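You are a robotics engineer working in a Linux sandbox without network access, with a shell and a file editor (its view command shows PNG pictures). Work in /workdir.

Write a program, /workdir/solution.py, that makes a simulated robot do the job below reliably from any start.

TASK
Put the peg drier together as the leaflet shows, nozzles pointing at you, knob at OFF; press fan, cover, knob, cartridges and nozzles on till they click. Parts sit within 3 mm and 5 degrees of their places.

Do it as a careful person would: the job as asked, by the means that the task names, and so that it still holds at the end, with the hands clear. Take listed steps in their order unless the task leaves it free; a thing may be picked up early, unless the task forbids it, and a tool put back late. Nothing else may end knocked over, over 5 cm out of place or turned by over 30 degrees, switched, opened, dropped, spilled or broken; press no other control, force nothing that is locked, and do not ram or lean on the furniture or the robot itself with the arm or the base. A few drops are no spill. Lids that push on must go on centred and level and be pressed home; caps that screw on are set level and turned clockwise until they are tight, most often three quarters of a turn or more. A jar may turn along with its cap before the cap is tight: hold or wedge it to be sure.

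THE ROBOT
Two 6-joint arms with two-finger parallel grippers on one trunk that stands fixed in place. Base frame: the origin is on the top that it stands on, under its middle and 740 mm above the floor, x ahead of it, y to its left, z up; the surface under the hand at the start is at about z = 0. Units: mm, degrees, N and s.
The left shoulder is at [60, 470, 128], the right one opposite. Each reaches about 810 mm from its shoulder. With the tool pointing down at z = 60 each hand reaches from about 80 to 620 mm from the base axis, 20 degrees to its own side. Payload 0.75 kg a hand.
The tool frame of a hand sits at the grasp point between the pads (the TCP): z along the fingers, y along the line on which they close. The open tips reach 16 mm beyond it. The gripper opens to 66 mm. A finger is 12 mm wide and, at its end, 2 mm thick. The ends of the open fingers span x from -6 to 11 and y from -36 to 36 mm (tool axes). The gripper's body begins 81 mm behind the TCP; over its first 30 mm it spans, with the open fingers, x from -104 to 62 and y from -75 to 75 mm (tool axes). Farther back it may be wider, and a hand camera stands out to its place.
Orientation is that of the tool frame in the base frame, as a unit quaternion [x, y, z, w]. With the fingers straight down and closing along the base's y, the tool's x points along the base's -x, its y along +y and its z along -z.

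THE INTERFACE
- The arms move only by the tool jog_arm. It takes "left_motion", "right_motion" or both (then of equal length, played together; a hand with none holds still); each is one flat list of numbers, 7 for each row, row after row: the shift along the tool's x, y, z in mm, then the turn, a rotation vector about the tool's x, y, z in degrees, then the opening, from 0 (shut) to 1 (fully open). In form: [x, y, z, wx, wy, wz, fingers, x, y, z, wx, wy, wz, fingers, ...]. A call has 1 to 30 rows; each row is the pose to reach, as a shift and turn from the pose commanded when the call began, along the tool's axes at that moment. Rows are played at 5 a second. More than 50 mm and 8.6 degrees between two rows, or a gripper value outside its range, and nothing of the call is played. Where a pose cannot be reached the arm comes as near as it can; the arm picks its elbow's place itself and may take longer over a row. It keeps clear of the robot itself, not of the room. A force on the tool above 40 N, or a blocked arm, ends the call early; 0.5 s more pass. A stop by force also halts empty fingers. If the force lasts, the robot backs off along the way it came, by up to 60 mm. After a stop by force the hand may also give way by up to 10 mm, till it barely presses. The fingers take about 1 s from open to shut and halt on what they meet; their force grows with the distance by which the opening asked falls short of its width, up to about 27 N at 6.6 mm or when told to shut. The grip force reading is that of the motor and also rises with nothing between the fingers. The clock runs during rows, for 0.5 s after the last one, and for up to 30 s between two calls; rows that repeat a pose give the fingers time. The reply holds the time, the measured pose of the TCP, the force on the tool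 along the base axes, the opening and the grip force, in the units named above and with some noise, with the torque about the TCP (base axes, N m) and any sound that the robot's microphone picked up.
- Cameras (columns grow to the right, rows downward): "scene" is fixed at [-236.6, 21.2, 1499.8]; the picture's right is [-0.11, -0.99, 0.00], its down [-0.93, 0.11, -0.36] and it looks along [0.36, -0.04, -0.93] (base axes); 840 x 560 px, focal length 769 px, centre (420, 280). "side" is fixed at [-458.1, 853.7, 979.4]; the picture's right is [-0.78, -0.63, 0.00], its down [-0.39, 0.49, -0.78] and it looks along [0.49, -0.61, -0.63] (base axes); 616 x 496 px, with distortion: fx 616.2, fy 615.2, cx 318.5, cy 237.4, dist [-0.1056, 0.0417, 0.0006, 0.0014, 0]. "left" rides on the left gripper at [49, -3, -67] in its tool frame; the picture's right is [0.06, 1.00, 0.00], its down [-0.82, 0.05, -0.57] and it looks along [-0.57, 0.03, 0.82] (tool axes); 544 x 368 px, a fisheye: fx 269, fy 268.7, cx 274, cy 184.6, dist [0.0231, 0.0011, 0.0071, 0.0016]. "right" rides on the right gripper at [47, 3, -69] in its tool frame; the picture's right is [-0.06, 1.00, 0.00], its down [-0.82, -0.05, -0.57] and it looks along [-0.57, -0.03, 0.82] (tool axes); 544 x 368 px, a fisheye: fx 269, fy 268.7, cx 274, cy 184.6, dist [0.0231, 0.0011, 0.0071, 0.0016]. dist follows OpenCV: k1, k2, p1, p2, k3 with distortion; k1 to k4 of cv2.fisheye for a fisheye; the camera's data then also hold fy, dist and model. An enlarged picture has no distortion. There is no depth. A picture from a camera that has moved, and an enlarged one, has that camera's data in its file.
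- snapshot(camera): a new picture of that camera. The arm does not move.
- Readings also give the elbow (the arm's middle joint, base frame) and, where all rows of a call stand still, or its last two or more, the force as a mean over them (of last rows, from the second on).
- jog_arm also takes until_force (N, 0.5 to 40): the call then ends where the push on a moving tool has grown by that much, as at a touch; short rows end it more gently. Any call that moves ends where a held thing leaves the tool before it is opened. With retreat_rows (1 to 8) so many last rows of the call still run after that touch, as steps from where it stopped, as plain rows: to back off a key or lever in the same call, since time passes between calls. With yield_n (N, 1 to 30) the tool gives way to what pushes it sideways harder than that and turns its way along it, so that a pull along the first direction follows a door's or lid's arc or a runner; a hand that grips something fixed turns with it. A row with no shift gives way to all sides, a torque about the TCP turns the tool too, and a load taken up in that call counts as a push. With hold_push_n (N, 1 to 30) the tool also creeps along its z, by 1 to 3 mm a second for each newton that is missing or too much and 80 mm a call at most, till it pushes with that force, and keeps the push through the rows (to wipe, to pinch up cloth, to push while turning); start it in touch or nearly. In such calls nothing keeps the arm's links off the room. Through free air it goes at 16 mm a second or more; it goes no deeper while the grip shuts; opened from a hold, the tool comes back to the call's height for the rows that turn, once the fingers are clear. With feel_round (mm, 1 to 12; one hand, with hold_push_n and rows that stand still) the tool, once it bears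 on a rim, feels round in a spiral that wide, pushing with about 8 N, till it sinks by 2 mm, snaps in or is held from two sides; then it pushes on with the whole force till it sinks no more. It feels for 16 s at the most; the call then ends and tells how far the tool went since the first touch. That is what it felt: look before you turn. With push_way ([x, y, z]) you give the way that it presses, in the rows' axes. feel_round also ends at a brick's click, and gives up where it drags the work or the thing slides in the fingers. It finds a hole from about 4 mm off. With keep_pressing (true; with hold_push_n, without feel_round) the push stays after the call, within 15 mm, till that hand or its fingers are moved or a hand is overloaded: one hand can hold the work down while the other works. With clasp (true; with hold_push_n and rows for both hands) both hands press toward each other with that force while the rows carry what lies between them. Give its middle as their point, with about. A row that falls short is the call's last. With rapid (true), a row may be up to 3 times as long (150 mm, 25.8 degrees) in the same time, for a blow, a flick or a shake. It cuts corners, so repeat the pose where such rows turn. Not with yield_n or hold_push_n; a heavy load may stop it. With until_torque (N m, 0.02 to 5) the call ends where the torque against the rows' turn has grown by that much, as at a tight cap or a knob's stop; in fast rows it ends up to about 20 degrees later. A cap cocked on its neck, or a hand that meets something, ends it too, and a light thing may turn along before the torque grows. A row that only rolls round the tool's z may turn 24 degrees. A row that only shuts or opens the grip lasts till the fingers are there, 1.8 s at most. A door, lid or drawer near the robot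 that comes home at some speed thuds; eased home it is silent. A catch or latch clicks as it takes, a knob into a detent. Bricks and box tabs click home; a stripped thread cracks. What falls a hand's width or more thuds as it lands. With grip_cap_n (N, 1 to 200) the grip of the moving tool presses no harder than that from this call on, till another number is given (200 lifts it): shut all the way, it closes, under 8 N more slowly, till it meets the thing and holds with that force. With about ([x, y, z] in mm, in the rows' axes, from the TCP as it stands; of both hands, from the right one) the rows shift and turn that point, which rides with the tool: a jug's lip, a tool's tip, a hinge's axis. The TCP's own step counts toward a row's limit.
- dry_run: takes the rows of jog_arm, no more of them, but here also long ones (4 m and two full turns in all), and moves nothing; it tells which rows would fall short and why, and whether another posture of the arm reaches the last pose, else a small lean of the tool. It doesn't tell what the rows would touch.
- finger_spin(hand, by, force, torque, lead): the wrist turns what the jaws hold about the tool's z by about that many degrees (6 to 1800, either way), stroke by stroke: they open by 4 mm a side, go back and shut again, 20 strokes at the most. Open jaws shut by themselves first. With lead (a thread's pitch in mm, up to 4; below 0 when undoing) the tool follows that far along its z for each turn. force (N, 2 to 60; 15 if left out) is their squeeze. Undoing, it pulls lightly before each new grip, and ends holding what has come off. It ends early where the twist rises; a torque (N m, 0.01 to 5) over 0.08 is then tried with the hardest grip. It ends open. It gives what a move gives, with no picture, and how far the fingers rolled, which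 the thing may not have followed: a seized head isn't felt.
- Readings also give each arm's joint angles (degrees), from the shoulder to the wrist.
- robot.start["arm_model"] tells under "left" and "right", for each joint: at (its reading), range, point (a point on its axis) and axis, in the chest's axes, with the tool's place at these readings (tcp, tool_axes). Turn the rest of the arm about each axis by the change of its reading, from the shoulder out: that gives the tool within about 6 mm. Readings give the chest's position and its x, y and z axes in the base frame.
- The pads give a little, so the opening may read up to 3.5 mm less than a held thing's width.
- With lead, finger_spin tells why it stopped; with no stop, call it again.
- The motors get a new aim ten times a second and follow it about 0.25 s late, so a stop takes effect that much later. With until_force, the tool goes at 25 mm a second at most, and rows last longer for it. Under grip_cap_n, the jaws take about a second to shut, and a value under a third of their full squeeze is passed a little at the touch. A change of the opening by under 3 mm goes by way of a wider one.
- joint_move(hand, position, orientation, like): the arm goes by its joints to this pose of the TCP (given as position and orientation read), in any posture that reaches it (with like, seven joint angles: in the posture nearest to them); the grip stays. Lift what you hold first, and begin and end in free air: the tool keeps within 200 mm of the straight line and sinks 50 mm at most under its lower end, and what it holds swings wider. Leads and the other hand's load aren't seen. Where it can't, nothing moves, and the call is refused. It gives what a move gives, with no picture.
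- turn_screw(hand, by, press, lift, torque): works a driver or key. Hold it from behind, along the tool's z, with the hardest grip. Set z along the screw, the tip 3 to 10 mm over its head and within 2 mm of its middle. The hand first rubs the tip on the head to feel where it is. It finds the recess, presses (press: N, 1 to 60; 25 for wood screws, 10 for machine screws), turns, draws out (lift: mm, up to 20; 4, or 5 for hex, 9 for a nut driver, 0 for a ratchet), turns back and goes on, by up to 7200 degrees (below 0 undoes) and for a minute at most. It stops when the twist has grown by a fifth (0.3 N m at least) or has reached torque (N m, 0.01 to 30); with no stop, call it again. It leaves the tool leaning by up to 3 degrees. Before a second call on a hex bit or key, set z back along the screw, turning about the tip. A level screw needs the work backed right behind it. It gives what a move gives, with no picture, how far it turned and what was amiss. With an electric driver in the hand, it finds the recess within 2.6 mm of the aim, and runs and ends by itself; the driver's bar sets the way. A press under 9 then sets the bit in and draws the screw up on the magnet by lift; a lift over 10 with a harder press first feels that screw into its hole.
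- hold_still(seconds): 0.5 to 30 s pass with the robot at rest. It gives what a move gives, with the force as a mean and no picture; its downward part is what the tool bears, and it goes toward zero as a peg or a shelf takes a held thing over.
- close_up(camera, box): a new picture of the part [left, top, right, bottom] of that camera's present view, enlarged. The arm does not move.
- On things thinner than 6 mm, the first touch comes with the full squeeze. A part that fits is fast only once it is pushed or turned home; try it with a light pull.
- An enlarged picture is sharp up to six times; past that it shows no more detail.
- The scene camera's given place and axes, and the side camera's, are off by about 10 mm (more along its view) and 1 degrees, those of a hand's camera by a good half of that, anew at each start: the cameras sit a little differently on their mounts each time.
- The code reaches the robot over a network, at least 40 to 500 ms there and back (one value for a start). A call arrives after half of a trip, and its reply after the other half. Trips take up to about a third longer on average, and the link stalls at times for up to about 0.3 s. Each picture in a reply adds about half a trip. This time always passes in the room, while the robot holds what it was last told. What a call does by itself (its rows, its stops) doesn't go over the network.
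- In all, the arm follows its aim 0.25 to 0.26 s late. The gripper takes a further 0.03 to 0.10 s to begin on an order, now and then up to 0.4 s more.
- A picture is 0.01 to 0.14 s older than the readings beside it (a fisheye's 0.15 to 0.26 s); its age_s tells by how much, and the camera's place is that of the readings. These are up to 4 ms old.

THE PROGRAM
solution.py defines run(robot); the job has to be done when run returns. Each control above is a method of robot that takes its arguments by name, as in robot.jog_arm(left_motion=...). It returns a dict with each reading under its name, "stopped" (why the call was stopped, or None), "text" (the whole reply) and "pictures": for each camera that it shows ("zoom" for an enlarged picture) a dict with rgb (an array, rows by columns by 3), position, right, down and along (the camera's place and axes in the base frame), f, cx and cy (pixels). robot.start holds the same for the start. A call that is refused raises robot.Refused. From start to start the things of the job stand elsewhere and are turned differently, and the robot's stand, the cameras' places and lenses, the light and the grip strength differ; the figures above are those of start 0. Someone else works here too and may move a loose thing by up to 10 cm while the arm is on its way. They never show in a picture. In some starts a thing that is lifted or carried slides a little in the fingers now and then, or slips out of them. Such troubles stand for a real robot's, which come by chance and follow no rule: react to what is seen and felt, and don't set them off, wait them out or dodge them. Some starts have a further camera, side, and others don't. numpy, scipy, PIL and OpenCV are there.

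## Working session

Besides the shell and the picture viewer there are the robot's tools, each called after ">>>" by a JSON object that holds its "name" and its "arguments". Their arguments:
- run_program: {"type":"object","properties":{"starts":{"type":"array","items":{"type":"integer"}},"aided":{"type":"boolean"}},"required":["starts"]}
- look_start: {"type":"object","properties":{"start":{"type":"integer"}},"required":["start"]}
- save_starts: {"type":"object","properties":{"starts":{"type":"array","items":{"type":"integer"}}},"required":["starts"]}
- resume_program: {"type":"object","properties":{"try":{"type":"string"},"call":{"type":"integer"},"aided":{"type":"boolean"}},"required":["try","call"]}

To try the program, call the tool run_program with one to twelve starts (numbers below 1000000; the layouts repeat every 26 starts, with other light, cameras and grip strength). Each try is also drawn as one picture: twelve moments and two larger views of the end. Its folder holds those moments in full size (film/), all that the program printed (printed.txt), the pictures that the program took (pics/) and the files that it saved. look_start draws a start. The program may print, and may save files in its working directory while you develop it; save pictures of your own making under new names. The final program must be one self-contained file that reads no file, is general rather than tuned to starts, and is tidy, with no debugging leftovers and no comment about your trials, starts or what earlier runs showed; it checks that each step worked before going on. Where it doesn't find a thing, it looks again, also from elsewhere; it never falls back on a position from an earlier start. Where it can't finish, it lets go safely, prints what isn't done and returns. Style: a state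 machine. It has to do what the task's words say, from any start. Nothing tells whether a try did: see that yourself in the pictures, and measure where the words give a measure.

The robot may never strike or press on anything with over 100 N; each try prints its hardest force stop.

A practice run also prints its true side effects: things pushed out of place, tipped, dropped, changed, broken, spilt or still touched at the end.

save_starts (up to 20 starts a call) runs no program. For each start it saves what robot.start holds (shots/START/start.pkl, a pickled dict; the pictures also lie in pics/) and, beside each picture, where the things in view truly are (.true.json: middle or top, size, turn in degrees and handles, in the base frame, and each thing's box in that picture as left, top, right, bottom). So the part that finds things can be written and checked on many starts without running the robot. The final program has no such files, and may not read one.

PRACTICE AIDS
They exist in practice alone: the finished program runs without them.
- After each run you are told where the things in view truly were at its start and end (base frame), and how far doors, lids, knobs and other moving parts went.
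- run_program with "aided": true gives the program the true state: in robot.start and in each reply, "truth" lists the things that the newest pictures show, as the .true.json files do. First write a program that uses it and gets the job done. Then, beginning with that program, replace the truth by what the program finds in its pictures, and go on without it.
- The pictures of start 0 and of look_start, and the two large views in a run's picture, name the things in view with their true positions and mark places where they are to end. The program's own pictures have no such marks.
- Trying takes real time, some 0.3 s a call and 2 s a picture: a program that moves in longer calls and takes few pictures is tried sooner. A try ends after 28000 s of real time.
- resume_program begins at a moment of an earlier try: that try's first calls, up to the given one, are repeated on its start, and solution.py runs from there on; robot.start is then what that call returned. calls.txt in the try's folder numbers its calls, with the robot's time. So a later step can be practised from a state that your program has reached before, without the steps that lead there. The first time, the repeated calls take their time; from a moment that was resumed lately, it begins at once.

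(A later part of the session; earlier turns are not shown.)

```bash
cd /workdir && python3 dev/m8.py $(ls -d runs/* | tail -1)
```

```text
j0
(0.00 0.00)  (0.20 0.11) [0. 0. 0.] (0.40 0.36)  (0.60 0.46) [ 0.   -0.12  0.06] (0.40 0.45)  (0.20 0.45) [-0.7   0.31  0.04] (0.00 0.31)  (-0.20 -0.03) [-1.04  0.41  0.14] (-0.40 -0.30)  (-0.60 -0.48) [-1.02  0.81  0.27] (-0.80 -0.68)  (-1.00 -0.73) [-0.51  0.39 -0.01] (-0.80 -0.77)  (-0.60 -0.71) [-0.18 -0.02 -0.1 ] (-0.40 -0.55)  (-0.20 -0.34) [-0.31 -0.02  0.12] 
j1
(0.00 0.00)  (0.40 0.33) [0. 0. 0.] (0.80 0.53)  (1.20 1.31) [ 6.26  8.13 13.91] (0.80 1.38)  (0.40 1.35) [-16.13   5.47 -12.46] (0.00 1.36)  (-0.40 1.30) [-3.59 26.35 17.49] (-0.80 1.04)  (-1.20 0.36) [ 0.72 -2.83 -8.01] (-1.60 -0.05)  (-2.00 -0.36) [-15.42 -15.34  -9.71] (-1.60 -0.58)  (-1.20 -0.58) [-4.87 -9.54  1.17] (-0.80 -0.65)  (-0.40 -0.59) [ 5.88 -7.67 -3.78] 
j2
(0.00 0.00)  (0.35 0.27) [0. 0. 0.] (0.70 0.64)  (1.05 1.43) [-3.34  7.51 20.45] (0.70 1.28)  (0.35 0.87) [-17.99   7.08  15.91] (0.00 0.55)  (-0.35 0.03) [ 8.53 -4.25 -8.41] (-0.70 -0.08)  (-1.05 -0.34) [-12.85  -2.41  15.64] (-1.40 -0.42)  (-1.75 -1.02) [26.98 -2.56 10.15] (-1.40 -1.03)  (-1.05 -0.95) [-12.59   0.08  15.69] (-0.70 -0.43)  (-0.35 -0.46) [-16.61  11.98  14.54] 
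j3
(0.00 0.00)  (0.30 0.52) [0. 0. 0.] (0.60 0.52)  (0.90 0.45) [14.43 -7.08 -9.5 ] (0.60 0.56)  (0.30 0.56) [-3.44  3.27 -3.9 ] (0.00 0.30)  (-0.30 -0.07) [ 17.8   -6.61 -22.9 ] (-0.60 -0.29)  (-0.90 -0.69) [-2.43 11.18 -8.75] (-1.20 -0.91)  (-1.50 -1.32) [-3.03  5.29 -6.39] (-1.20 -1.17)  (-0.90 -1.06) [-4.39  5.01 -0.95] (-0.60 -0.91)  (-0.30 -0.54) [-2.79  5.93  2.2 ] 
j4
(0.00 0.00)  (0.30 0.59) [0. 0. 0.] (0.60 0.58)  (0.90 0.54) [-26.58   7.85  22.66] (0.60 0.64)  (0.30 0.41) [-32.74  14.13  12.59] (0.00 0.40)  (-0.30 0.39) [-22.34  10.2   21.28] (-0.60 -0.25)  (-0.90 -0.43) [-21.72   3.19  18.82] (-1.20 -0.42)  (-1.50 -1.20) [-16.1    5.28  16.26] (-1.20 -1.12)  (-0.90 -0.98) [-23.31  12.58  22.62] (-0.60 -1.06)  (-0.30 -0.37) [-25.84   7.71  19.67] 
j5
(0.00 0.00)  (0.30 0.26) [0. 0. 0.] (0.60 0.66)  (0.90 0.75) [10.75  1.43 -7.16] (0.60 0.75)  (0.30 0.75) [12.56  2.43 -7.69] (0.00 0.47)  (-0.30 0.47) [ 1.08 12.15  4.86] (-0.60 -0.10)  (-0.90 -0.38) [ 1.77  4.99 -3.54] (-1.20 -0.60)  (-1.50 -0.94) [ 38.07  -4.49 -39.14] (-1.20 -0.94)  (-0.90 -0.94) [ 37.61   0.01 -38.38] (-0.60 -0.50)  (-0.30 -0.26) [ 6.89  5.53 -3.23] 
hold
[ 343.84 -121.38  142.  ] [ 342.2 -123.3  133.8] [ 0.08 -0.59 -0.7  -0.19  0.14  0.37] [0.4, 1.0, 1.2] 
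[ 343.84 -121.38  142.  ] [ 342.2 -123.3  133.8] [ 0.01 -0.54 -0.77 -0.04  0.23  0.28] [0.8, 0.2, 0.3] 
[ 343.84 -121.38  142.  ] [ 342.3 -123.3  133.8] [ 0.02 -0.56 -0.75 -0.04  0.22  0.29] [0.3, 0.3, 1.5] 
[ 343.84 -121.38  142.  ] [ 342.4 -123.1  133.9] [ 0.01 -0.59 -0.67 -0.04  0.18  0.28] [0.8, -0.8, 0.7] 

press
[ 343.84 -121.38  102.  ] [ 343.5 -121.9   98.7] [-0.03 -0.33 -0.14  0.1   0.07  0.1 ] [1.0, 1.2, 4.4] [0. 0. 0. 0. 0. 0.]
[ 343.84 -121.38   99.  ] [ 343.4 -122.    95.7] [-0.02 -0.38 -0.06  0.05 -0.07  0.12] [2.5, 2.2, 4.9] 
[ 343.84 -121.38   96.  ] [ 343.2 -122.    93.7] [-0.05 -0.23 -0.1   0.1  -0.07  0.07] [0.8, 1.9, 6.5] [-0.37 -0.74  0.28  0.24  0.18  0.81]
[ 343.84 -121.38   93.  ] [ 343.2 -122.    93.6] [-0.03  0.03  0.07  0.03 -0.36  0.22] [3.1, 4.1, 14.4] 
[ 343.84 -121.38   90.  ] [ 343.1 -122.    93.6] [-0.01  0.32  0.21 -0.04 -0.64  0.26] [2.4, 1.8, 17.5] [-0.18 -0.79  0.2   0.24  0.15  0.84]
[ 343.84 -121.38   87.  ] [ 343.1 -122.1   93.6] [-0.03  0.66  0.28  0.04 -0.84  0.21] [0.2, -0.6, 20.1] 
[ 343.84 -121.38   84.  ] [ 343.1 -122.1   93.5] [-0.02  1.01  0.32  0.02 -0.97  0.23] [-1.4, -0.7, 22.0] [-0.41 -0.73  0.29  0.24  0.19  0.8 ]
[ 343.84 -121.38   82.  ] [ 343.  -122.2   93.5] [-0.01  1.33  0.22 -0.01 -0.93  0.25] [-1.0, -1.7, 25.0] 
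[ 343.84 -121.38   80.  ] [ 343.  -122.2   93.4] [-0.03  1.52  0.3   0.03 -1.1   0.22] [-2.6, -3.1, 29.5] [-0.45 -0.72  0.31  0.24  0.19  0.8 ]
[ 343.84 -121.38   78.  ] [ 343.  -122.2   93.4] [-0.05  1.72  0.39  0.08 -1.28  0.08] [-2.3, -3.1, 31.1] 
[ 343.84 -121.38   76.  ] [ 343.  -122.2   93.4] [-0.02  1.95  0.43  0.   -1.4   0.24] [-3.5, -4.8, 35.6] [-0.71 -0.65  0.41  0.23  0.23  0.76]

push
[ 334.36 -167.83   64.92] [ 336.5 -165.7   79.8] [-0.03  1.04  1.59  0.15 -2.04 -0.09] [3.6, 3.6, 16.2] 
[ 330.36 -167.83   64.92] [ 336.4 -165.8   79.9] [ 0.33  0.81  1.96  0.25 -1.87  0.33] [7.0, 5.3, 13.9] 
[ 326.36 -167.83   64.92] [ 336.3 -165.9   80. ] [ 0.68  0.65  2.22  0.4  -1.55  0.46] [11.3, 8.7, 12.9] 
[ 322.36 -167.83   64.92] [ 334.4 -166.5   80.1] [ 0.94  0.64  2.27  0.47 -1.36  0.48] [12.1, 9.6, 11.0] 
[ 318.36 -167.83   64.92] [ 332.2 -167.2   80.1] [ 1.17  0.66  2.23  0.56 -1.15  0.52] [12.3, 8.7, 12.5] 
[ 314.36 -167.83   64.92] [ 329.6 -167.7   80.1] [ 1.32  0.57  2.39  0.69 -1.24  0.46] [12.7, 7.8, 12.0] 
[ 310.36 -167.83   64.92] [ 325.8 -167.9   80. ] [ 1.38  0.59  2.35  0.71 -1.23  0.4 ] [12.7, 8.5, 12.4] 
[ 306.36 -167.83   64.92] [ 321.4 -168.6   80.1] [ 1.36  0.73  2.18  0.85 -1.24  0.42] [12.1, 8.4, 12.3] 
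[ 302.36 -167.83   64.92] [ 318.2 -168.7   80.3] [ 1.47  0.69  2.28  0.86 -1.32  0.42] [13.4, 7.1, 12.2] 
[ 298.36 -167.83   64.92] [ 314.7 -169.    80.3] [ 1.57  0.7   2.29  0.87 -1.33  0.51] [13.5, 8.0, 11.7] 
[ 294.36 -167.83   64.92] [ 311.1 -169.    80.2] [ 1.63  0.67  2.31  0.89 -1.34  0.4 ] [12.9, 6.8, 12.6] 
[ 290.36 -167.83   64.92] [ 307.6 -168.7   80.2] [ 1.67  0.6   2.42  0.91 -1.39  0.44] [12.5, 6.9, 12.6] 
[ 286.36 -167.83   64.92] [ 304.1 -169.3   80.1] [ 1.76  0.76  2.17  1.01 -1.09  0.48] [12.9, 7.8, 13.6] 
[ 282.36 -167.83   64.92] [ 301.1 -169.    80.3] [ 1.87  0.66  2.37  1.03 -1.2   0.57] [13.2, 6.3, 13.7] 
[ 278.36 -167.83   64.92] [ 298.3 -168.9   80.3] [ 2.05  0.63  2.41  0.96 -1.07  0.63] [14.9, 7.0, 13.5] 
[ 274.36 -167.83   64.92] [ 298.2 -169.    80.4] [ 2.45  0.52  2.59  1.17 -0.71  0.31] [18.2, 10.4, 11.6] 
[ 270.36 -167.83   64.92] [ 297.4 -169.1   80.4] [ 2.74  0.38  2.77  1.46 -0.5   0.31] [21.4, 13.3, 10.3] 
```

```bash
cd /workdir && python3 -c "
import cv2,numpy as np,glob
F=sorted(glob.glob('runs/008_start2/pics/*zoom.png')); print(len(F))
I=[cv2.resize(cv2.imread(F[i]),(400,400),interpolation=cv2.INTER_AREA) for i in (0,8,9,10,47,48,50,53)]
cv2.imwrite('v/a.png',np.clip(np.vstack([np.hstack(I[:4]),np.hstack(I[4:])])*1.6,0,255))"
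```

```text
54[ WARN:0@0.128] global loadsave.cpp:1063 imwrite_ Unsupported depth image for selected encoder is fallbacked to CV_8U.
```

View /workdir/v/a.png

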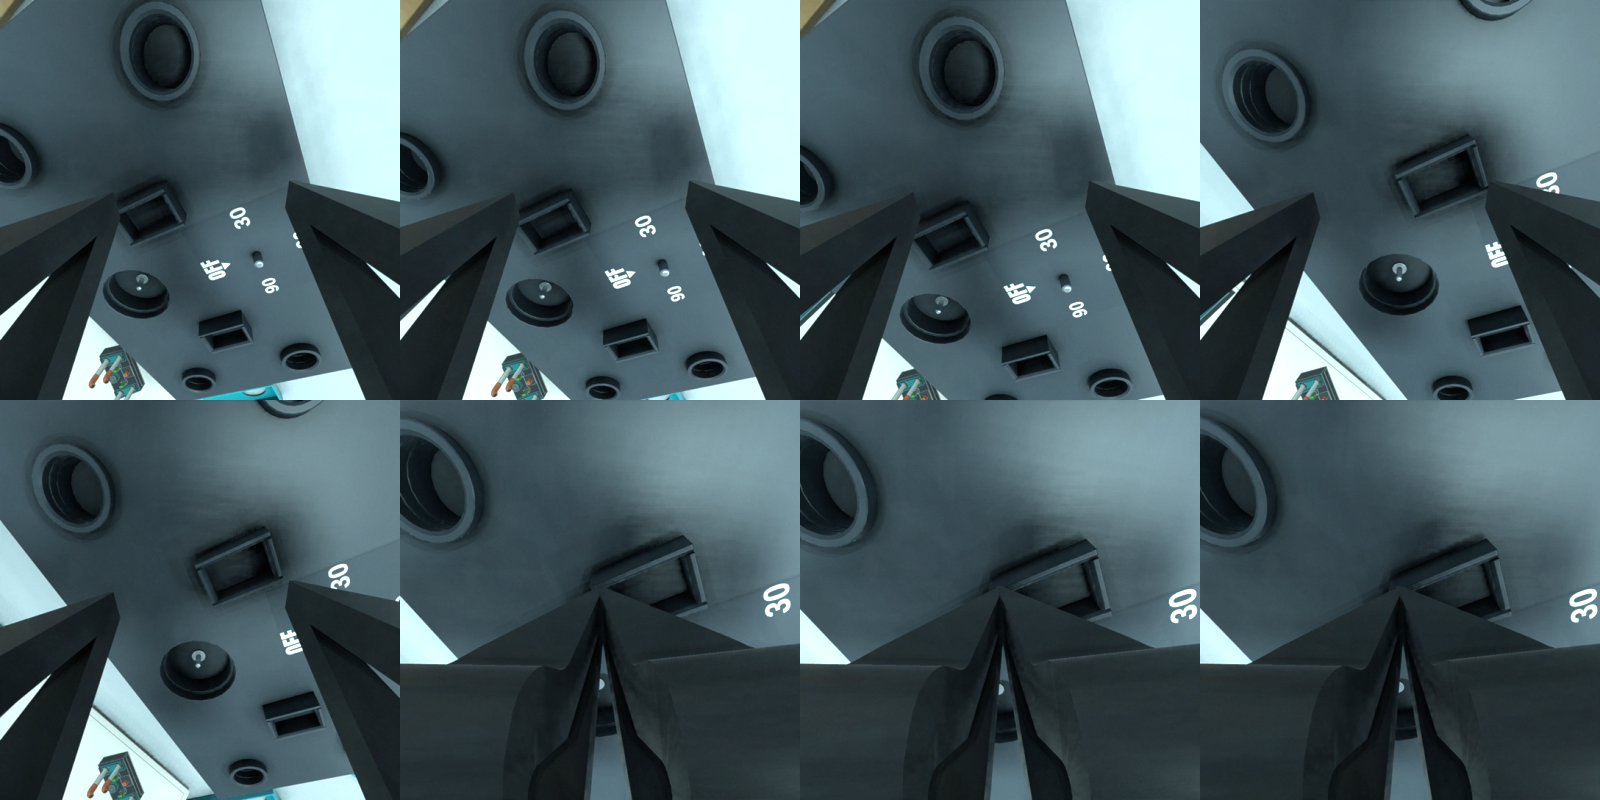

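```bash
cd /workdir; ls; ls dev runs
```

```text
dev
pics
runs
shots
solution.py
start0
top.py
v
dev:
__pycache__
cal.pkl
k0.py
m1.py
m2.py
m3.py
m4.py
m5.py
m6.py
m7.py
m8.py
v0.py

runs:
003_start2
004_start4
005_start2
006_start12
006_start15
006_start2
006_start8
007_start2
008_start2
```

```bash
cd /workdir; cat dev/k0.py; echo ------; cat dev/v0.py
```

```text
import numpy as np, pickle, cv2
from scipy.spatial.transform import Rotation as Rot
D=np.pi/180
def rx(a): c,s=np.cos(a),np.sin(a); return np.array([[1,0,0],[0,c,-s],[0,s,c]])
def ry(a): c,s=np.cos(a),np.sin(a); return np.array([[c,0,s],[0,1,0],[-s,0,c]])
def rz(a): c,s=np.cos(a),np.sin(a); return np.array([[c,-s,0],[s,c,0],[0,0,1]])
def T(R=np.eye(3),p=(0,0,0)):
    M=np.eye(4); M[:3,:3]=R; M[:3,3]=p; return M
def inv(M): return T(M[:3,:3].T,-M[:3,:3].T@M[:3,3])
def rv(R): return Rot.from_matrix(R).as_rotvec()
def ex(v): return Rot.from_rotvec(v).as_matrix()
SH={'left':np.array([60,470,128.]),'right':np.array([60,-470,128.])}
SG={'left':np.array([-1,1,1,-1,1,-1]),'right':np.ones(6)}
UP=np.array([59.55,0,300]); L2=300; L3=199.8
LO=np.array([-175,-104,2,-175,-105,-175])*D; HI=np.array([175,70,178,175,126,175])*D
def fk(s,q):
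    R=rz(q[0])@ry(q[1]); e=SH[s]+R@UP; R=R@ry(q[2]); w=e+R[:,2]*L2
    R=R@rz(q[3])@ry(q[4])@rz(q[5]); return T(R,w+R[:,2]*L3)
def ik(s,M,flip=False):
    w=M[:3,3]-M[:3,2]*L3-SH[s]; a=np.arctan2(w[1],w[0]); r=np.hypot(w[0],w[1]); d=np.hypot(r,w[2]); L1=np.linalg.norm(UP)
    c=(d*d-L1*L1-L2*L2)/(2*L1*L2)
    if abs(c)>1: return None
    b=np.arccos(c); o=np.arctan2(UP[0],UP[2])
    u=np.arctan2(r,w[2])-np.arctan2(L2*np.sin(b),L1+L2*np.cos(b))
    q1=u-o; q2=b+o
    W=(rz(a)@ry(q1+q2)).T@M[:3,:3]; k=-1 if flip else 1
    return np.array([a,q1,q2,np.arctan2(k*W[1,2],k*W[0,2]),k*np.arccos(np.clip(W[2,2],-1,1)),np.arctan2(k*W[2,1],-k*W[2,0])])
def pose(r,s): return T(Rot.from_quat(r[s+'_orientation']).as_matrix(),r[s+'_position'])
def joints(r,s): return np.array(r[s+'_joint angles'])[[0,1,3,4,5,6]]*D*SG[s]
def campose(p): 
    R=np.stack([p['right'],p['down'],p['along']],1); U,_,V=np.linalg.svd(R); return T(U@V,p['position'])
class Bot:
    def __init__(s,robot):
        s.r=robot; s.last=robot.start; s.log=[('start',{},robot.start)]
        s.cmd={h:pose(robot.start,h) for h in SH}; s.op={h:1.0 for h in SH}
    def call(s,n,**k):
        r=getattr(s.r,n)(**k); s.log.append((n,k,r))
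        if 'left_position' in r: s.last=r
        return r
    def save(s): pickle.dump(s.log,open('log.pkl','wb'))
    def jm(s,h,M):
        r=s.call('joint_move',hand=h,position=list(M[:3,3]),orientation=list(Rot.from_matrix(M[:3,:3]).as_quat())); s.cmd[h]=M.copy(); return r
    def rows(s,h,Ms,op=None,**k):
        if op is not None: s.op[h]=op
        while len(Ms):
            out=[]; C=inv(s.cmd[h]); n=0
            for M in Ms[:30]:
                X=C@M; v=rv(X[:3,:3])
                if n and np.linalg.norm(v)>160*D: break
                out+=[*X[:3,3],*(v/D),s.op[h]]; n+=1
            r=s.call('jog_arm',**{h+'_motion':[float(x) for x in out]},**k)
            s.cmd[h]=Ms[n-1].copy(); Ms=Ms[n:]
            if r['stopped']: print('STOP',r['stopped']); break
        return r
    def line(s,h,M,step=45,op=None,hold=0,**k):
        A=s.cmd[h]; v=rv(A[:3,:3].T@M[:3,:3]); d=M[:3,3]-A[:3,3]
        n=int(max(1,np.ceil(np.linalg.norm(d)/step),np.ceil(np.linalg.norm(v)/(8*D))))
        Ms=[T(A[:3,:3]@ex(v*t),A[:3,3]+d*t) for t in np.arange(1,n+1)/n]
        return s.rows(h,Ms+[M]*hold,op,**k)
    def jpath(s,h,q,hold=1):
        a=ik(h,s.cmd[h]); n=1
        while True:
            Ms=[fk(h,a+(q-a)*t) for t in np.arange(n+1)/n]
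            if all(np.linalg.norm(A[:3,3]-B[:3,3])<48 and np.linalg.norm(rv(A[:3,:3].T@B[:3,:3]))<8.3*D for A,B in zip(Ms,Ms[1:])): break
            n+=1
        return s.rows(h,Ms[1:]+[Ms[-1]]*hold)
DOWN=ry(np.pi)
OFF2={'left':np.array([-0.52,-0.16,0.26,0.96,-1.31,0.21])*D,'right':np.array([0.52,0.44,-0.1,-2.53,0.56,0.91])*D}
def tocmd(h,M,off=OFF2): return fk(h,ik(h,M)-off[h])
def totrue(h,M,off=OFF2): return fk(h,ik(h,M)+off[h])
def goto(b,h,M,op=None,n=2,**k):
    C=tocmd(h,M); r=b.line(h,C,op=op,hold=1,**k)
    for i in range(n):
        e=C[:3,3]-pose(r,h)[:3,3]
        if np.linalg.norm(e)<.6: break
        X=b.cmd[h].copy(); X[:3,3]+=e; r=b.line(h,X,hold=1)
    return r
def zoom_at(b,cam,P,half,pic=None):
    p=pic or b.r.start['pictures'][cam]; v=np.array(P)-p['position']; d=v@p['along']
    u=p['f']*(v@p['right'])/d+p['cx']; w=p['f']*(v@p['down'])/d+p['cy']; s=half*p['f']/d
    return b.call('close_up',camera=cam,box=[int(u-s),int(w-s),int(u+s),int(w+s)])['pictures']['zoom']
------
from k0 import *
from scipy.ndimage import map_coordinates
class Pic:
    def __init__(s,p,off=0.5):
        s.rgb=p['rgb']; s.f=p['f']; s.fy=p.get('fy',p['f']); s.cx=p['cx']-off; s.cy=p['cy']-off
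        s.k=np.array(p['dist']) if p.get('model')=='fisheye' else None
        s.T=campose(p); s.h,s.w=s.rgb.shape[:2]
        s.im=cv2.GaussianBlur(s.rgb.astype('f4'),(0,0),0.7); s.g=s.im.mean(2)
    def proj(s,P):
        if s.k is None:
            z=np.maximum(P[...,2],1e-3); a=P[...,0]/z; b=P[...,1]/z
        else:
            r=np.hypot(P[...,0],P[...,1])+1e-12; t=np.arctan2(r,P[...,2]); t2=t*t
            d=t*(1+t2*(s.k[0]+t2*(s.k[1]+t2*(s.k[2]+t2*s.k[3]))))/r; a=P[...,0]*d; b=P[...,1]*d
        return np.stack([s.f*a+s.cx,s.fy*b+s.cy],-1)
    def ray(s,u):
        u=np.asarray(u,float); a=(u[...,0]-s.cx)/s.f; b=(u[...,1]-s.cy)/s.fy
        if s.k is None: v=np.stack([a,b,np.ones_like(a)],-1); return v/np.linalg.norm(v,axis=-1,keepdims=True)
        d=np.hypot(a,b)+1e-12; t=d.copy()
        for _ in range(8): t2=t*t; t=d/(1+t2*(s.k[0]+t2*(s.k[1]+t2*(s.k[2]+t2*s.k[3]))))
        return np.stack([a/d*np.sin(t),b/d*np.sin(t),np.cos(t)],-1)
def ap(M,P): return P@M[:3,:3].T+M[:3,3]
def dT(x): return T(ex(x[3:6]),x[:3])
def samp(im,U): return cv2.remap(im,U[...,0].astype('f4'),U[...,1].astype('f4'),cv2.INTER_LINEAR,borderMode=cv2.BORDER_REPLICATE)
G0=dict(sx=120.,sy=50.,ch=7.,ro=17.,ri=13.7,wy=45.,wr=26.2,fx=59.,fy=-4.,fh=14.,fa=12.,fb=18.3,fai=9.5,fbi=15.5)
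def base_edges(c,G=G0):
    # points, tangents, outward direction (from bright to dark side), group id ; frame: deck z=0
    X=[];Tn=[];N=[];I=[]
    def circ(x,y,z,r,sg,g,n=28):
        a=np.arange(n)*2*np.pi/n+.1; d=np.stack([np.cos(a),np.sin(a),0*a],1)
        X.append([x,y,z]+r*d); Tn.append(np.stack([-d[:,1],d[:,0],0*a],1)); N.append(sg*d); I.append(np.full(n,g))
    def rect(x,y,z,a,b,sg,g,step):
        for d,h,l in (((1,0),a,b),((-1,0),a,b),((0,1),b,a),((0,-1),b,a)):
            d=np.array([*d,0.]); t=np.array([-d[1],d[0],0]); n=int(2*l/step); s=((np.arange(n)+.5)/n*2-1)*l*.92
            X.append([x,y,z]+d*h+s[:,None]*t); Tn.append(np.tile(t,(n,1))); N.append(np.tile(sg*d,(n,1))); I.append(np.full(n,g))
    rect(0,0,0,160,95,-1,0,6)
    for a in (-1,1):
        for b in (-1,1):
            circ(a*G['sx'],b*G['sy'],G['ch'],G['ro'],1,1); circ(a*G['sx'],b*G['sy'],G['ch'],G['ri'],-1,2); circ(a*G['sx'],b*G['sy'],0,G['ro'],-1,6)
        rect(a*G['fx'],G['fy'],G['fh'],G['fa'],G['fb'],1,3,4); rect(a*G['fx'],G['fy'],G['fh'],G['fai'],G['fbi'],-1,4,4); rect(a*G['fx'],G['fy'],0,G['fa'],G['fb'],-1,7,4)
    circ(0,G['wy'],0,G['wr'],-1,5,40)
    X,Tn,N,I=map(np.concatenate,(X,Tn,N,I))
    v=c-X; v/=np.linalg.norm(v,axis=1,keepdims=True); f=(v*N).sum(1)
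    keep=np.where(I==0,f>0.02,np.where((I==6)|(I==7),f<-0.25,np.where(I==5,f>0.15,f>0.2)))
    return X,Tn,N,I,keep
LAB=np.array([[-30.8,-51.5,0],[30.0,-51.6,0],[-0.8,-82.3,0],[-0.9,-20.7,0]])
def search(pic,M,X,Tn,N,L,mask=None):
    P=ap(M,X); u=pic.proj(P); t=pic.proj(ap(M,X+Tn*.1))-u; n=np.stack([-t[:,1],t[:,0]],1); n/=np.linalg.norm(n,axis=1,keepdims=True)
    o=pic.proj(ap(M,X+N*.1))-u; n*=np.sign((n*o).sum(1))[:,None]
    ok=(u[:,0]>L+2)&(u[:,0]<pic.w-L-3)&(u[:,1]>L+2)&(u[:,1]<pic.h-L-3)&(P[:,2]>5)
    if mask is not None: ok&=samp(mask,u[:,None])[:,0]<.5
    s=np.arange(-L-1,L+1.01,.5); g=np.log(samp(pic.g,u[:,None]+n[:,None]*s[None,:,None])+8)
    d=g[:,:-2]-g[:,2:]; s=s[1:-1]
    w=d*np.exp(-.5*(s/(L*.8))**2); i=np.clip(w.argmax(1),1,len(s)-2); k=np.arange(len(i))
    for _ in range(2):
        i=np.clip(i+(d[k,i+1]>d[k,i])*1-(d[k,i-1]>d[k,i])*1,1,len(s)-2)
    # refine on linear intensity
    g=samp(pic.g,u[:,None]+n[:,None]*np.arange(-L-1,L+1.01,.5)[None,:,None]); e=g[:,:-2]-g[:,2:]
    for _ in range(2):
        i=np.clip(i+(e[k,i+1]>e[k,i])*1-(e[k,i-1]>e[k,i])*1,1,len(s)-2)
    a,b,c=e[k,i-1],e[k,i],e[k,i+1]; off=s[i]+.25*np.clip((a-c)/np.minimum(a-2*b+c,-1e-6),-2,2)
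    ok&=(d[k,i]>.03)
    return u+n*off[:,None],n,ok,off
def finger_mask(pic):
    m=np.zeros((pic.h,pic.w),'f4'); return m
def fit_base(pic,M,mask,Ls=(14,10,7,5,3,2,2),G=G0,sc=1):
    for L in Ls:
        X,Tn,N,I,keep=base_edges(inv(M)[:3,3],G)
        if L>5*sc: keep&=(I==0)|(I==2)|(I==5)
        X,Tn,N,I=X[keep],Tn[keep],N[keep],I[keep]
        U,n,ok,off=search(pic,M,X,Tn,N,L,mask); X,U,n,I=X[ok],U[ok],n[ok],I[ok]
        for it in range(5):
            f=lambda x:((pic.proj(ap(M@dT(x),X))-U)*n).sum(1)
            r=f(np.zeros(6)); J=np.stack([(f(e)-r)/e.sum() for e in np.diag([.01]*3+[1e-4]*3)],1)
            w=1/(1+(r/max(.15*L,.3))**2)**2
            H=J.T@(J*w[:,None])+np.diag([1e-3]*3+[10]*3); M=M@dT(-np.linalg.solve(H,J.T@(w*r)))
    return M,r,H,(X,U,n,I)
```

View /workdir/start0/pics/000_scene.png

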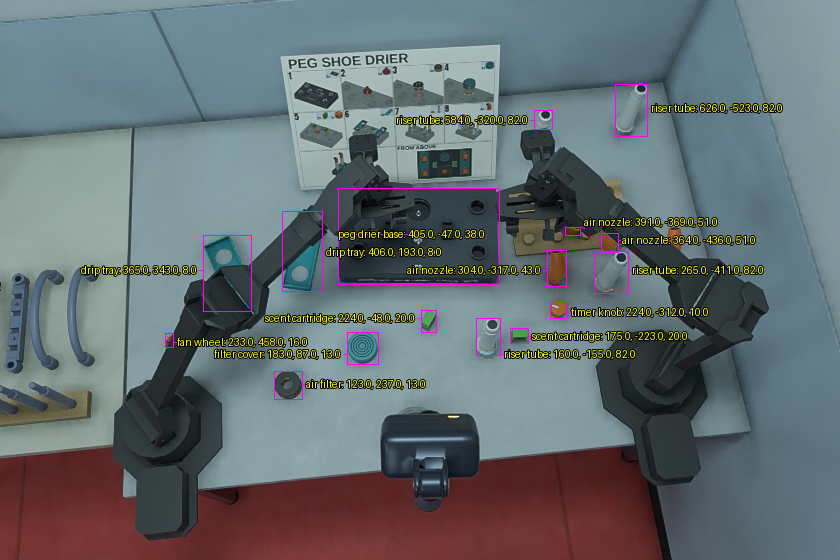

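```bash
cd /workdir; cat dev/m4.py; echo -----; cat dev/m2.py; ls v | head -80; ls runs/007_start2 | head -60; python -c "
import json
for t in json.load(open('shots/0/pics/000_scene.true.json')) if isinstance(json.load(open('shots/0/pics/000_scene.true.json')),list) else json.load(open('shots/0/pics/000_scene.true.json')).items(): print(t)"
```

```text
import sys; sys.path.insert(0,'dev')
from v0 import *
from scipy.optimize import least_squares
np.set_printoptions(linewidth=200,suppress=True,precision=2)
cal=pickle.load(open('dev/cal.pkl','rb'))
def gtau(s,q):
    R1=rz(q[0]); R2=R1@ry(q[1]); e=SH[s]+R2@UP; R3=R2@ry(q[2]); w=e+R3[:,2]*L2; R4=R3@rz(q[3]); R5=R4@ry(q[4]); R6=R5@rz(q[5])
    P=[SH[s],SH[s],e,w,w,w]; A=[R1[:,2],R1[:,1],R1[:,1],R3[:,2],R4[:,1],R5[:,2]]
    m=[(1,SH[s]+R2@[20,0,200],.8),(2,e+R3[:,2]*150,.55),(4,w+R6@[-10,0,80],.6)]
    return np.array([sum(A[j]@np.cross(c-P[j],[0,0,-9.81e-3*ms]) for k,c,ms in m if k>=j or (k==4)) for j in range(6)])
for st in cal:
  for h in SH:
    rows=[r for r in cal[st] if r['h']==h and r['inl']>.55]
    Q=np.array([ik(h,r['camread']@inv(np.mean([inv(k['read'])@k['camread'] for k in rows],0))) for r in rows]); TA=np.array([gtau(h,q) for q in Q])
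    CAM=inv(fk(h,Q[0]))@rows[0]['camread']; B=rows[0]['B']
    def res(x,mode):
        out=[]
        for r,q,t in zip(rows,Q,TA):
            dq=x[:6].copy()
            if mode>=1: dq+=x[18:24]*t
            if mode>=2: dq+=x[24:30]*np.tanh(t/.05)
            C=fk(h,q+dq*D)@CAM@dT(x[6:12]*[1,1,1,D,D,D]); E=inv(r['M'])@inv(C)@B@dT(x[12:18]*[1,1,1,D,D,D])
            out.append([*E[:3,3],*rv(E[:3,:3])/D])
        return np.array(out)
    for mode in (0,1,2):
        pr=np.r_[[2]*6,[5]*3,[.7]*3,.6,.6,1,.01,.01,.5,[1]*6,[1]*6]
        f=lambda x:np.r_[(res(x,mode)/[.4,.4,.4,.12,.12,.12]).ravel(),x/pr]
        s=least_squares(f,np.zeros(30),loss='soft_l1'); e=res(s.x,mode)
        print(st,h,mode,len(rows),'rms',e.std(0),'| off',s.x[:6],'cam',s.x[6:12], *(['flex',s.x[19:23]] if mode else []),*(['bl',s.x[27:29]] if mode>1 else []))
-----
import sys; sys.path.insert(0,'dev')
from v0 import *
def labels(pic,mask):
    g=pic.g; th=g-cv2.morphologyEx(g,cv2.MORPH_OPEN,np.ones((9,9))); return th
def coarse(pic,M,mask):
    # search rotation of camera for best edge score
    gx=cv2.Sobel(np.log(cv2.GaussianBlur(pic.g,(0,0),1.5)+8),-1,1,0)/8; gy=cv2.Sobel(np.log(cv2.GaussianBlur(pic.g,(0,0),1.5)+8),-1,0,1)/8
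    gr=np.dstack([gx,gy])*(1-mask)[...,None]; gr/=np.hypot(gx,gy)[...,None]+.03
    X,Tn,N,I,keep=base_edges(inv(M)[:3,3]); keep&=(I<6); X,Tn,N=X[keep],Tn[keep],N[keep]
    U,n,ok,off=search(pic,M,X,Tn,N,1); u=U-n*off[:,None]
    R=int(pic.f*.13); best=(-1e9,)
    for a in np.arange(-6,6.1,1.5)*D:
        M2=T(rz(a))@M; u2=pic.proj(ap(M2,X)); dd=np.stack(np.meshgrid(np.arange(-R,R+1,2.),np.arange(-R,R+1,2.)),-1).reshape(-1,2)
        W=u2[None]+dd[:,None]; v=cv2.remap(gr.astype('f4'),W[...,0].astype('f4'),W[...,1].astype('f4'),cv2.INTER_LINEAR)
        sc=-(v*n).sum((1,2)); k=sc.argmax()
        if sc[k]>best[0]: best=(sc[k],M2,dd[k],u2)
    _,M2,d,u2=best; ok=(u2[:,0]>0)&(u2[:,0]<pic.w)&(u2[:,1]>0)&(u2[:,1]<pic.h)
    R,_=Rot.align_vectors(pic.ray(u2[ok]+d),pic.ray(u2[ok])); return T(R.as_matrix())@M2
if __name__=='__main__':
  out={}
  for st in (2,8,12,15):
    L=pickle.load(open(f'runs/006_start{st}/log.pkl','rb'))
    b=[t for t in L[0][2]['truth'] if 'base' in t['name']][0]; B=T(rz(b['yaw']*D),[*b['centre'][:2],62])
    FM={}
    for h in SH:
        S=np.stack([r['pictures'][h]['rgb'].mean(2) for n,k,r in L if n=='snapshot' and k['camera']==h])
        FM[h]=cv2.dilate((np.percentile(S,85,axis=0)<48).astype('f4'),np.ones((9,9)))
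    rows=[];ims=[]
    for i,(n,k,r) in enumerate(L):
        if 'left_position' in r: last=r
        if n=='snapshot' and k['camera'] in SH:
            h=k['camera']; pic=Pic(r['pictures'][h]); M0=inv(pic.T)@B
            M=coarse(pic,M0,FM[h]); M,res,H,(X,U,nn,I)=fit_base(pic,M,FM[h])
            C=B@inv(M); E=inv(pic.T)@C
            rows.append(dict(h=h,i=i,read=pose(last,h),q=joints(last,h),F=last[h+'_ft_force'],camread=pic.T,M=M,H=H,inl=(abs(res)<.5).mean(),n=len(res),B=B))
            if st==2: print(h,np.round(joints(last,h)/D),(C[:3,3]-pic.T[:3,3]).round(1),(rv(C[:3,:3]@pic.T[:3,:3].T)/D).round(1),len(res),(abs(res)<.5).mean().round(2))
            o=pic.rgb[:,:,::-1].copy()
            for p,e in zip(pic.proj(ap(M,X)),res): o[int(round(p[1]))%pic.h,int(round(p[0]))%pic.w]=(0,255,0) if abs(e)<.5 else (0,0,255)
            ims.append(o)
    out[st]=rows
    if st==2: cv2.imwrite('v/a.png',np.vstack([np.hstack(ims[j:j+3]) for j in (0,3,24)]))
  pickle.dump(out,open('dev/cal.pkl','wb'))
a.png
b.png
m0.png
m12.png
m18.png
m24.png
m6.png
t0.png
t18.png
t9.png
calls.txt
cart_0.png
cart_1.png
cart_held.png
cart_top.png
cover_0.png
cover_1.png
cover_held.png
cover_top.png
fan_0.png
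fan_1.png
fan_held.png
fan_top.png
film
film.png
filter_0.png
filter_1.png
filter_held.png
filter_top.png
grip_0.png
grip_1.png
knob_0.png
knob_1.png
knob_held.png
knob_top.png
log.pkl
noz_0.png
noz_1.png
noz_held.png
noz_top.png
pics
printed.txt
solution.py
tray_0.png
tray_1.png
tray_held.png
tray_top.png
tube_0.png
tube_1.png
tube_held.png
tube_top.png
('time_s', 0.0)
('things', [{'name': 'peg drier base', 'centre': [405.0, -47.0, 38.0], 'size': [320.0, 190.0, 76.0], 'yaw': -96.0, 'tilt': 0, 'foot_top_z': [0.0, 76.0], 'box': [338, 188, 499, 284]}, {'name': 'air filter', 'centre': [123.0, 237.0, 13.0], 'size': [51.0, 51.0, 26.0], 'yaw': 171.0, 'tilt': 0, 'foot_top_z': [0.0, 26.0], 'box': [274, 371, 302, 399]}, {'name': 'drip tray', 'centre': [406.0, 193.0, 8.0], 'size': [58.0, 170.0, 16.0], 'yaw': -104.0, 'tilt': 0, 'foot_top_z': [0.0, 16.0], 'box': [282, 211, 322, 291]}, {'name': 'drip tray', 'centre': [365.0, 343.0, 8.0], 'size': [58.0, 170.0, 16.0], 'yaw': 111.0, 'tilt': 0, 'foot_top_z': [0.0, 16.0], 'box': [203, 235, 251, 311]}, {'name': 'riser tube', 'centre': [160.0, -155.0, 82.0], 'size': [42.0, 42.0, 163.0], 'yaw': 82.0, 'tilt': 0, 'foot_top_z': [0.0, 163.0], 'box': [476, 318, 500, 355]}, {'name': 'riser tube', 'centre': [584.0, -320.0, 82.0], 'size': [42.0, 42.0, 163.0], 'yaw': 12.0, 'tilt': 0, 'foot_top_z': [0.0, 163.0], 'box': [534, 110, 552, 129]}, {'name': 'riser tube', 'centre': [265.0, -411.0, 82.0], 'size': [42.0, 42.0, 163.0], 'yaw': -24.0, 'tilt': 0, 'foot_top_z': [0.0, 163.0], 'box': [594, 251, 628, 293]}, {'name': 'riser tube', 'centre': [626.0, -523.0, 82.0], 'size': [42.0, 42.0, 163.0], 'yaw': 66.0, 'tilt': 0, 'foot_top_z': [0.0, 163.0], 'box': [615, 84, 647, 136]}, {'name': 'fan wheel', 'centre': [233.0, 458.0, 16.0], 'size': [42.0, 42.0, 32.0], 'yaw':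 107.0, 'tilt': 0, 'foot_top_z': [0.0, 32.0], 'box': [165, 333, 173, 347]}, {'name': 'filter cover', 'centre': [183.0, 87.0, 13.0], 'size': [59.0, 59.0, 25.0], 'yaw': 145.0, 'tilt': 0, 'foot_top_z': [0.0, 25.0], 'box': [347, 332, 378, 364]}, {'name': 'timer knob', 'centre': [224.0, -312.0, 10.0], 'size': [32.0, 32.0, 20.0], 'yaw': -27.0, 'tilt': 0, 'foot_top_z': [0.0, 20.0], 'box': [550, 301, 567, 318]}, {'name': 'scent cartridge', 'centre': [224.0, -48.0, 20.0], 'size': [18.0, 30.0, 40.0], 'yaw': -127.0, 'tilt': 0, 'foot_top_z': [0.0, 40.0], 'box': [421, 310, 436, 332]}, {'name': 'scent cartridge', 'centre': [175.0, -223.0, 20.0], 'size': [18.0, 30.0, 40.0], 'yaw': -3.0, 'tilt': 0, 'foot_top_z': [0.0, 40.0], 'box': [510, 328, 528, 343]}, {'name': 'air nozzle', 'centre': [304.0, -317.0, 43.0], 'size': [34.0, 54.0, 85.0], 'yaw': 98.0, 'tilt': 0, 'foot_top_z': [0.0, 85.0], 'box': [547, 250, 566, 286]}, {'name': 'air nozzle', 'centre': [391.0, -369.0, 51.0], 'size': [34.0, 54.0, 85.0], 'yaw': -107.0, 'tilt': 0, 'foot_top_z': [8.0, 93.0], 'box': [565, 227, 580, 235]}, {'name': 'air nozzle', 'centre': [364.0, -436.0, 51.0], 'size': [34.0, 54.0, 85.0], 'yaw': 118.0, 'tilt': 0, 'foot_top_z': [8.0, 93.0], 'box': [601, 233, 618, 252]}])
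```

```bash
cd /workdir; python -c "
import cv2,numpy as np
ims=[cv2.imread(f'runs/007_start2/{n}_{k}.png') for n in ['knob','cart','fan','filter','cover','tray','tube','noz'] for k in ['top','held']]
print([i.shape for i in ims])
ims=[cv2.resize(i,(int(i.shape[1]*300/i.shape[0]),300)) for i in ims]
W=max(i.shape[1] for i in ims)
ims=[np.pad(i,((0,0),(0,W-i.shape[1]),(0,0))) for i in ims]
cv2.imwrite('v/a.png',np.vstack([np.hstack(ims[j:j+4]) for j in range(0,16,4)]))
ims=[cv2.imread(f'runs/007_start2/{n}_{k}.png') for n in ['knob','cart','fan','filter','cover','tray','tube','noz'] for k in ['0','1']]
ims=[cv2.resize(i,(int(i.shape[1]*340/i.shape[0]),340)) for i in ims]
W=max(i.shape[1] for i in ims)
ims=[np.pad(i,((0,0),(0,W-i.shape[1]),(0,0))) for i in ims]
cv2.imwrite('v/b.png',np.vstack([np.hstack(ims[j:j+4]) for j in range(0,16,4)]))
"
```

```text
[(544, 544, 3), (544, 544, 3), (544, 544, 3), (544, 544, 3), (544, 544, 3), (544, 544, 3), (544, 544, 3), (544, 544, 3), (544, 544, 3), (544, 544, 3), (544, 544, 3), (544, 544, 3), (544, 544, 3), (544, 544, 3), (544, 544, 3), (544, 544, 3)]
```

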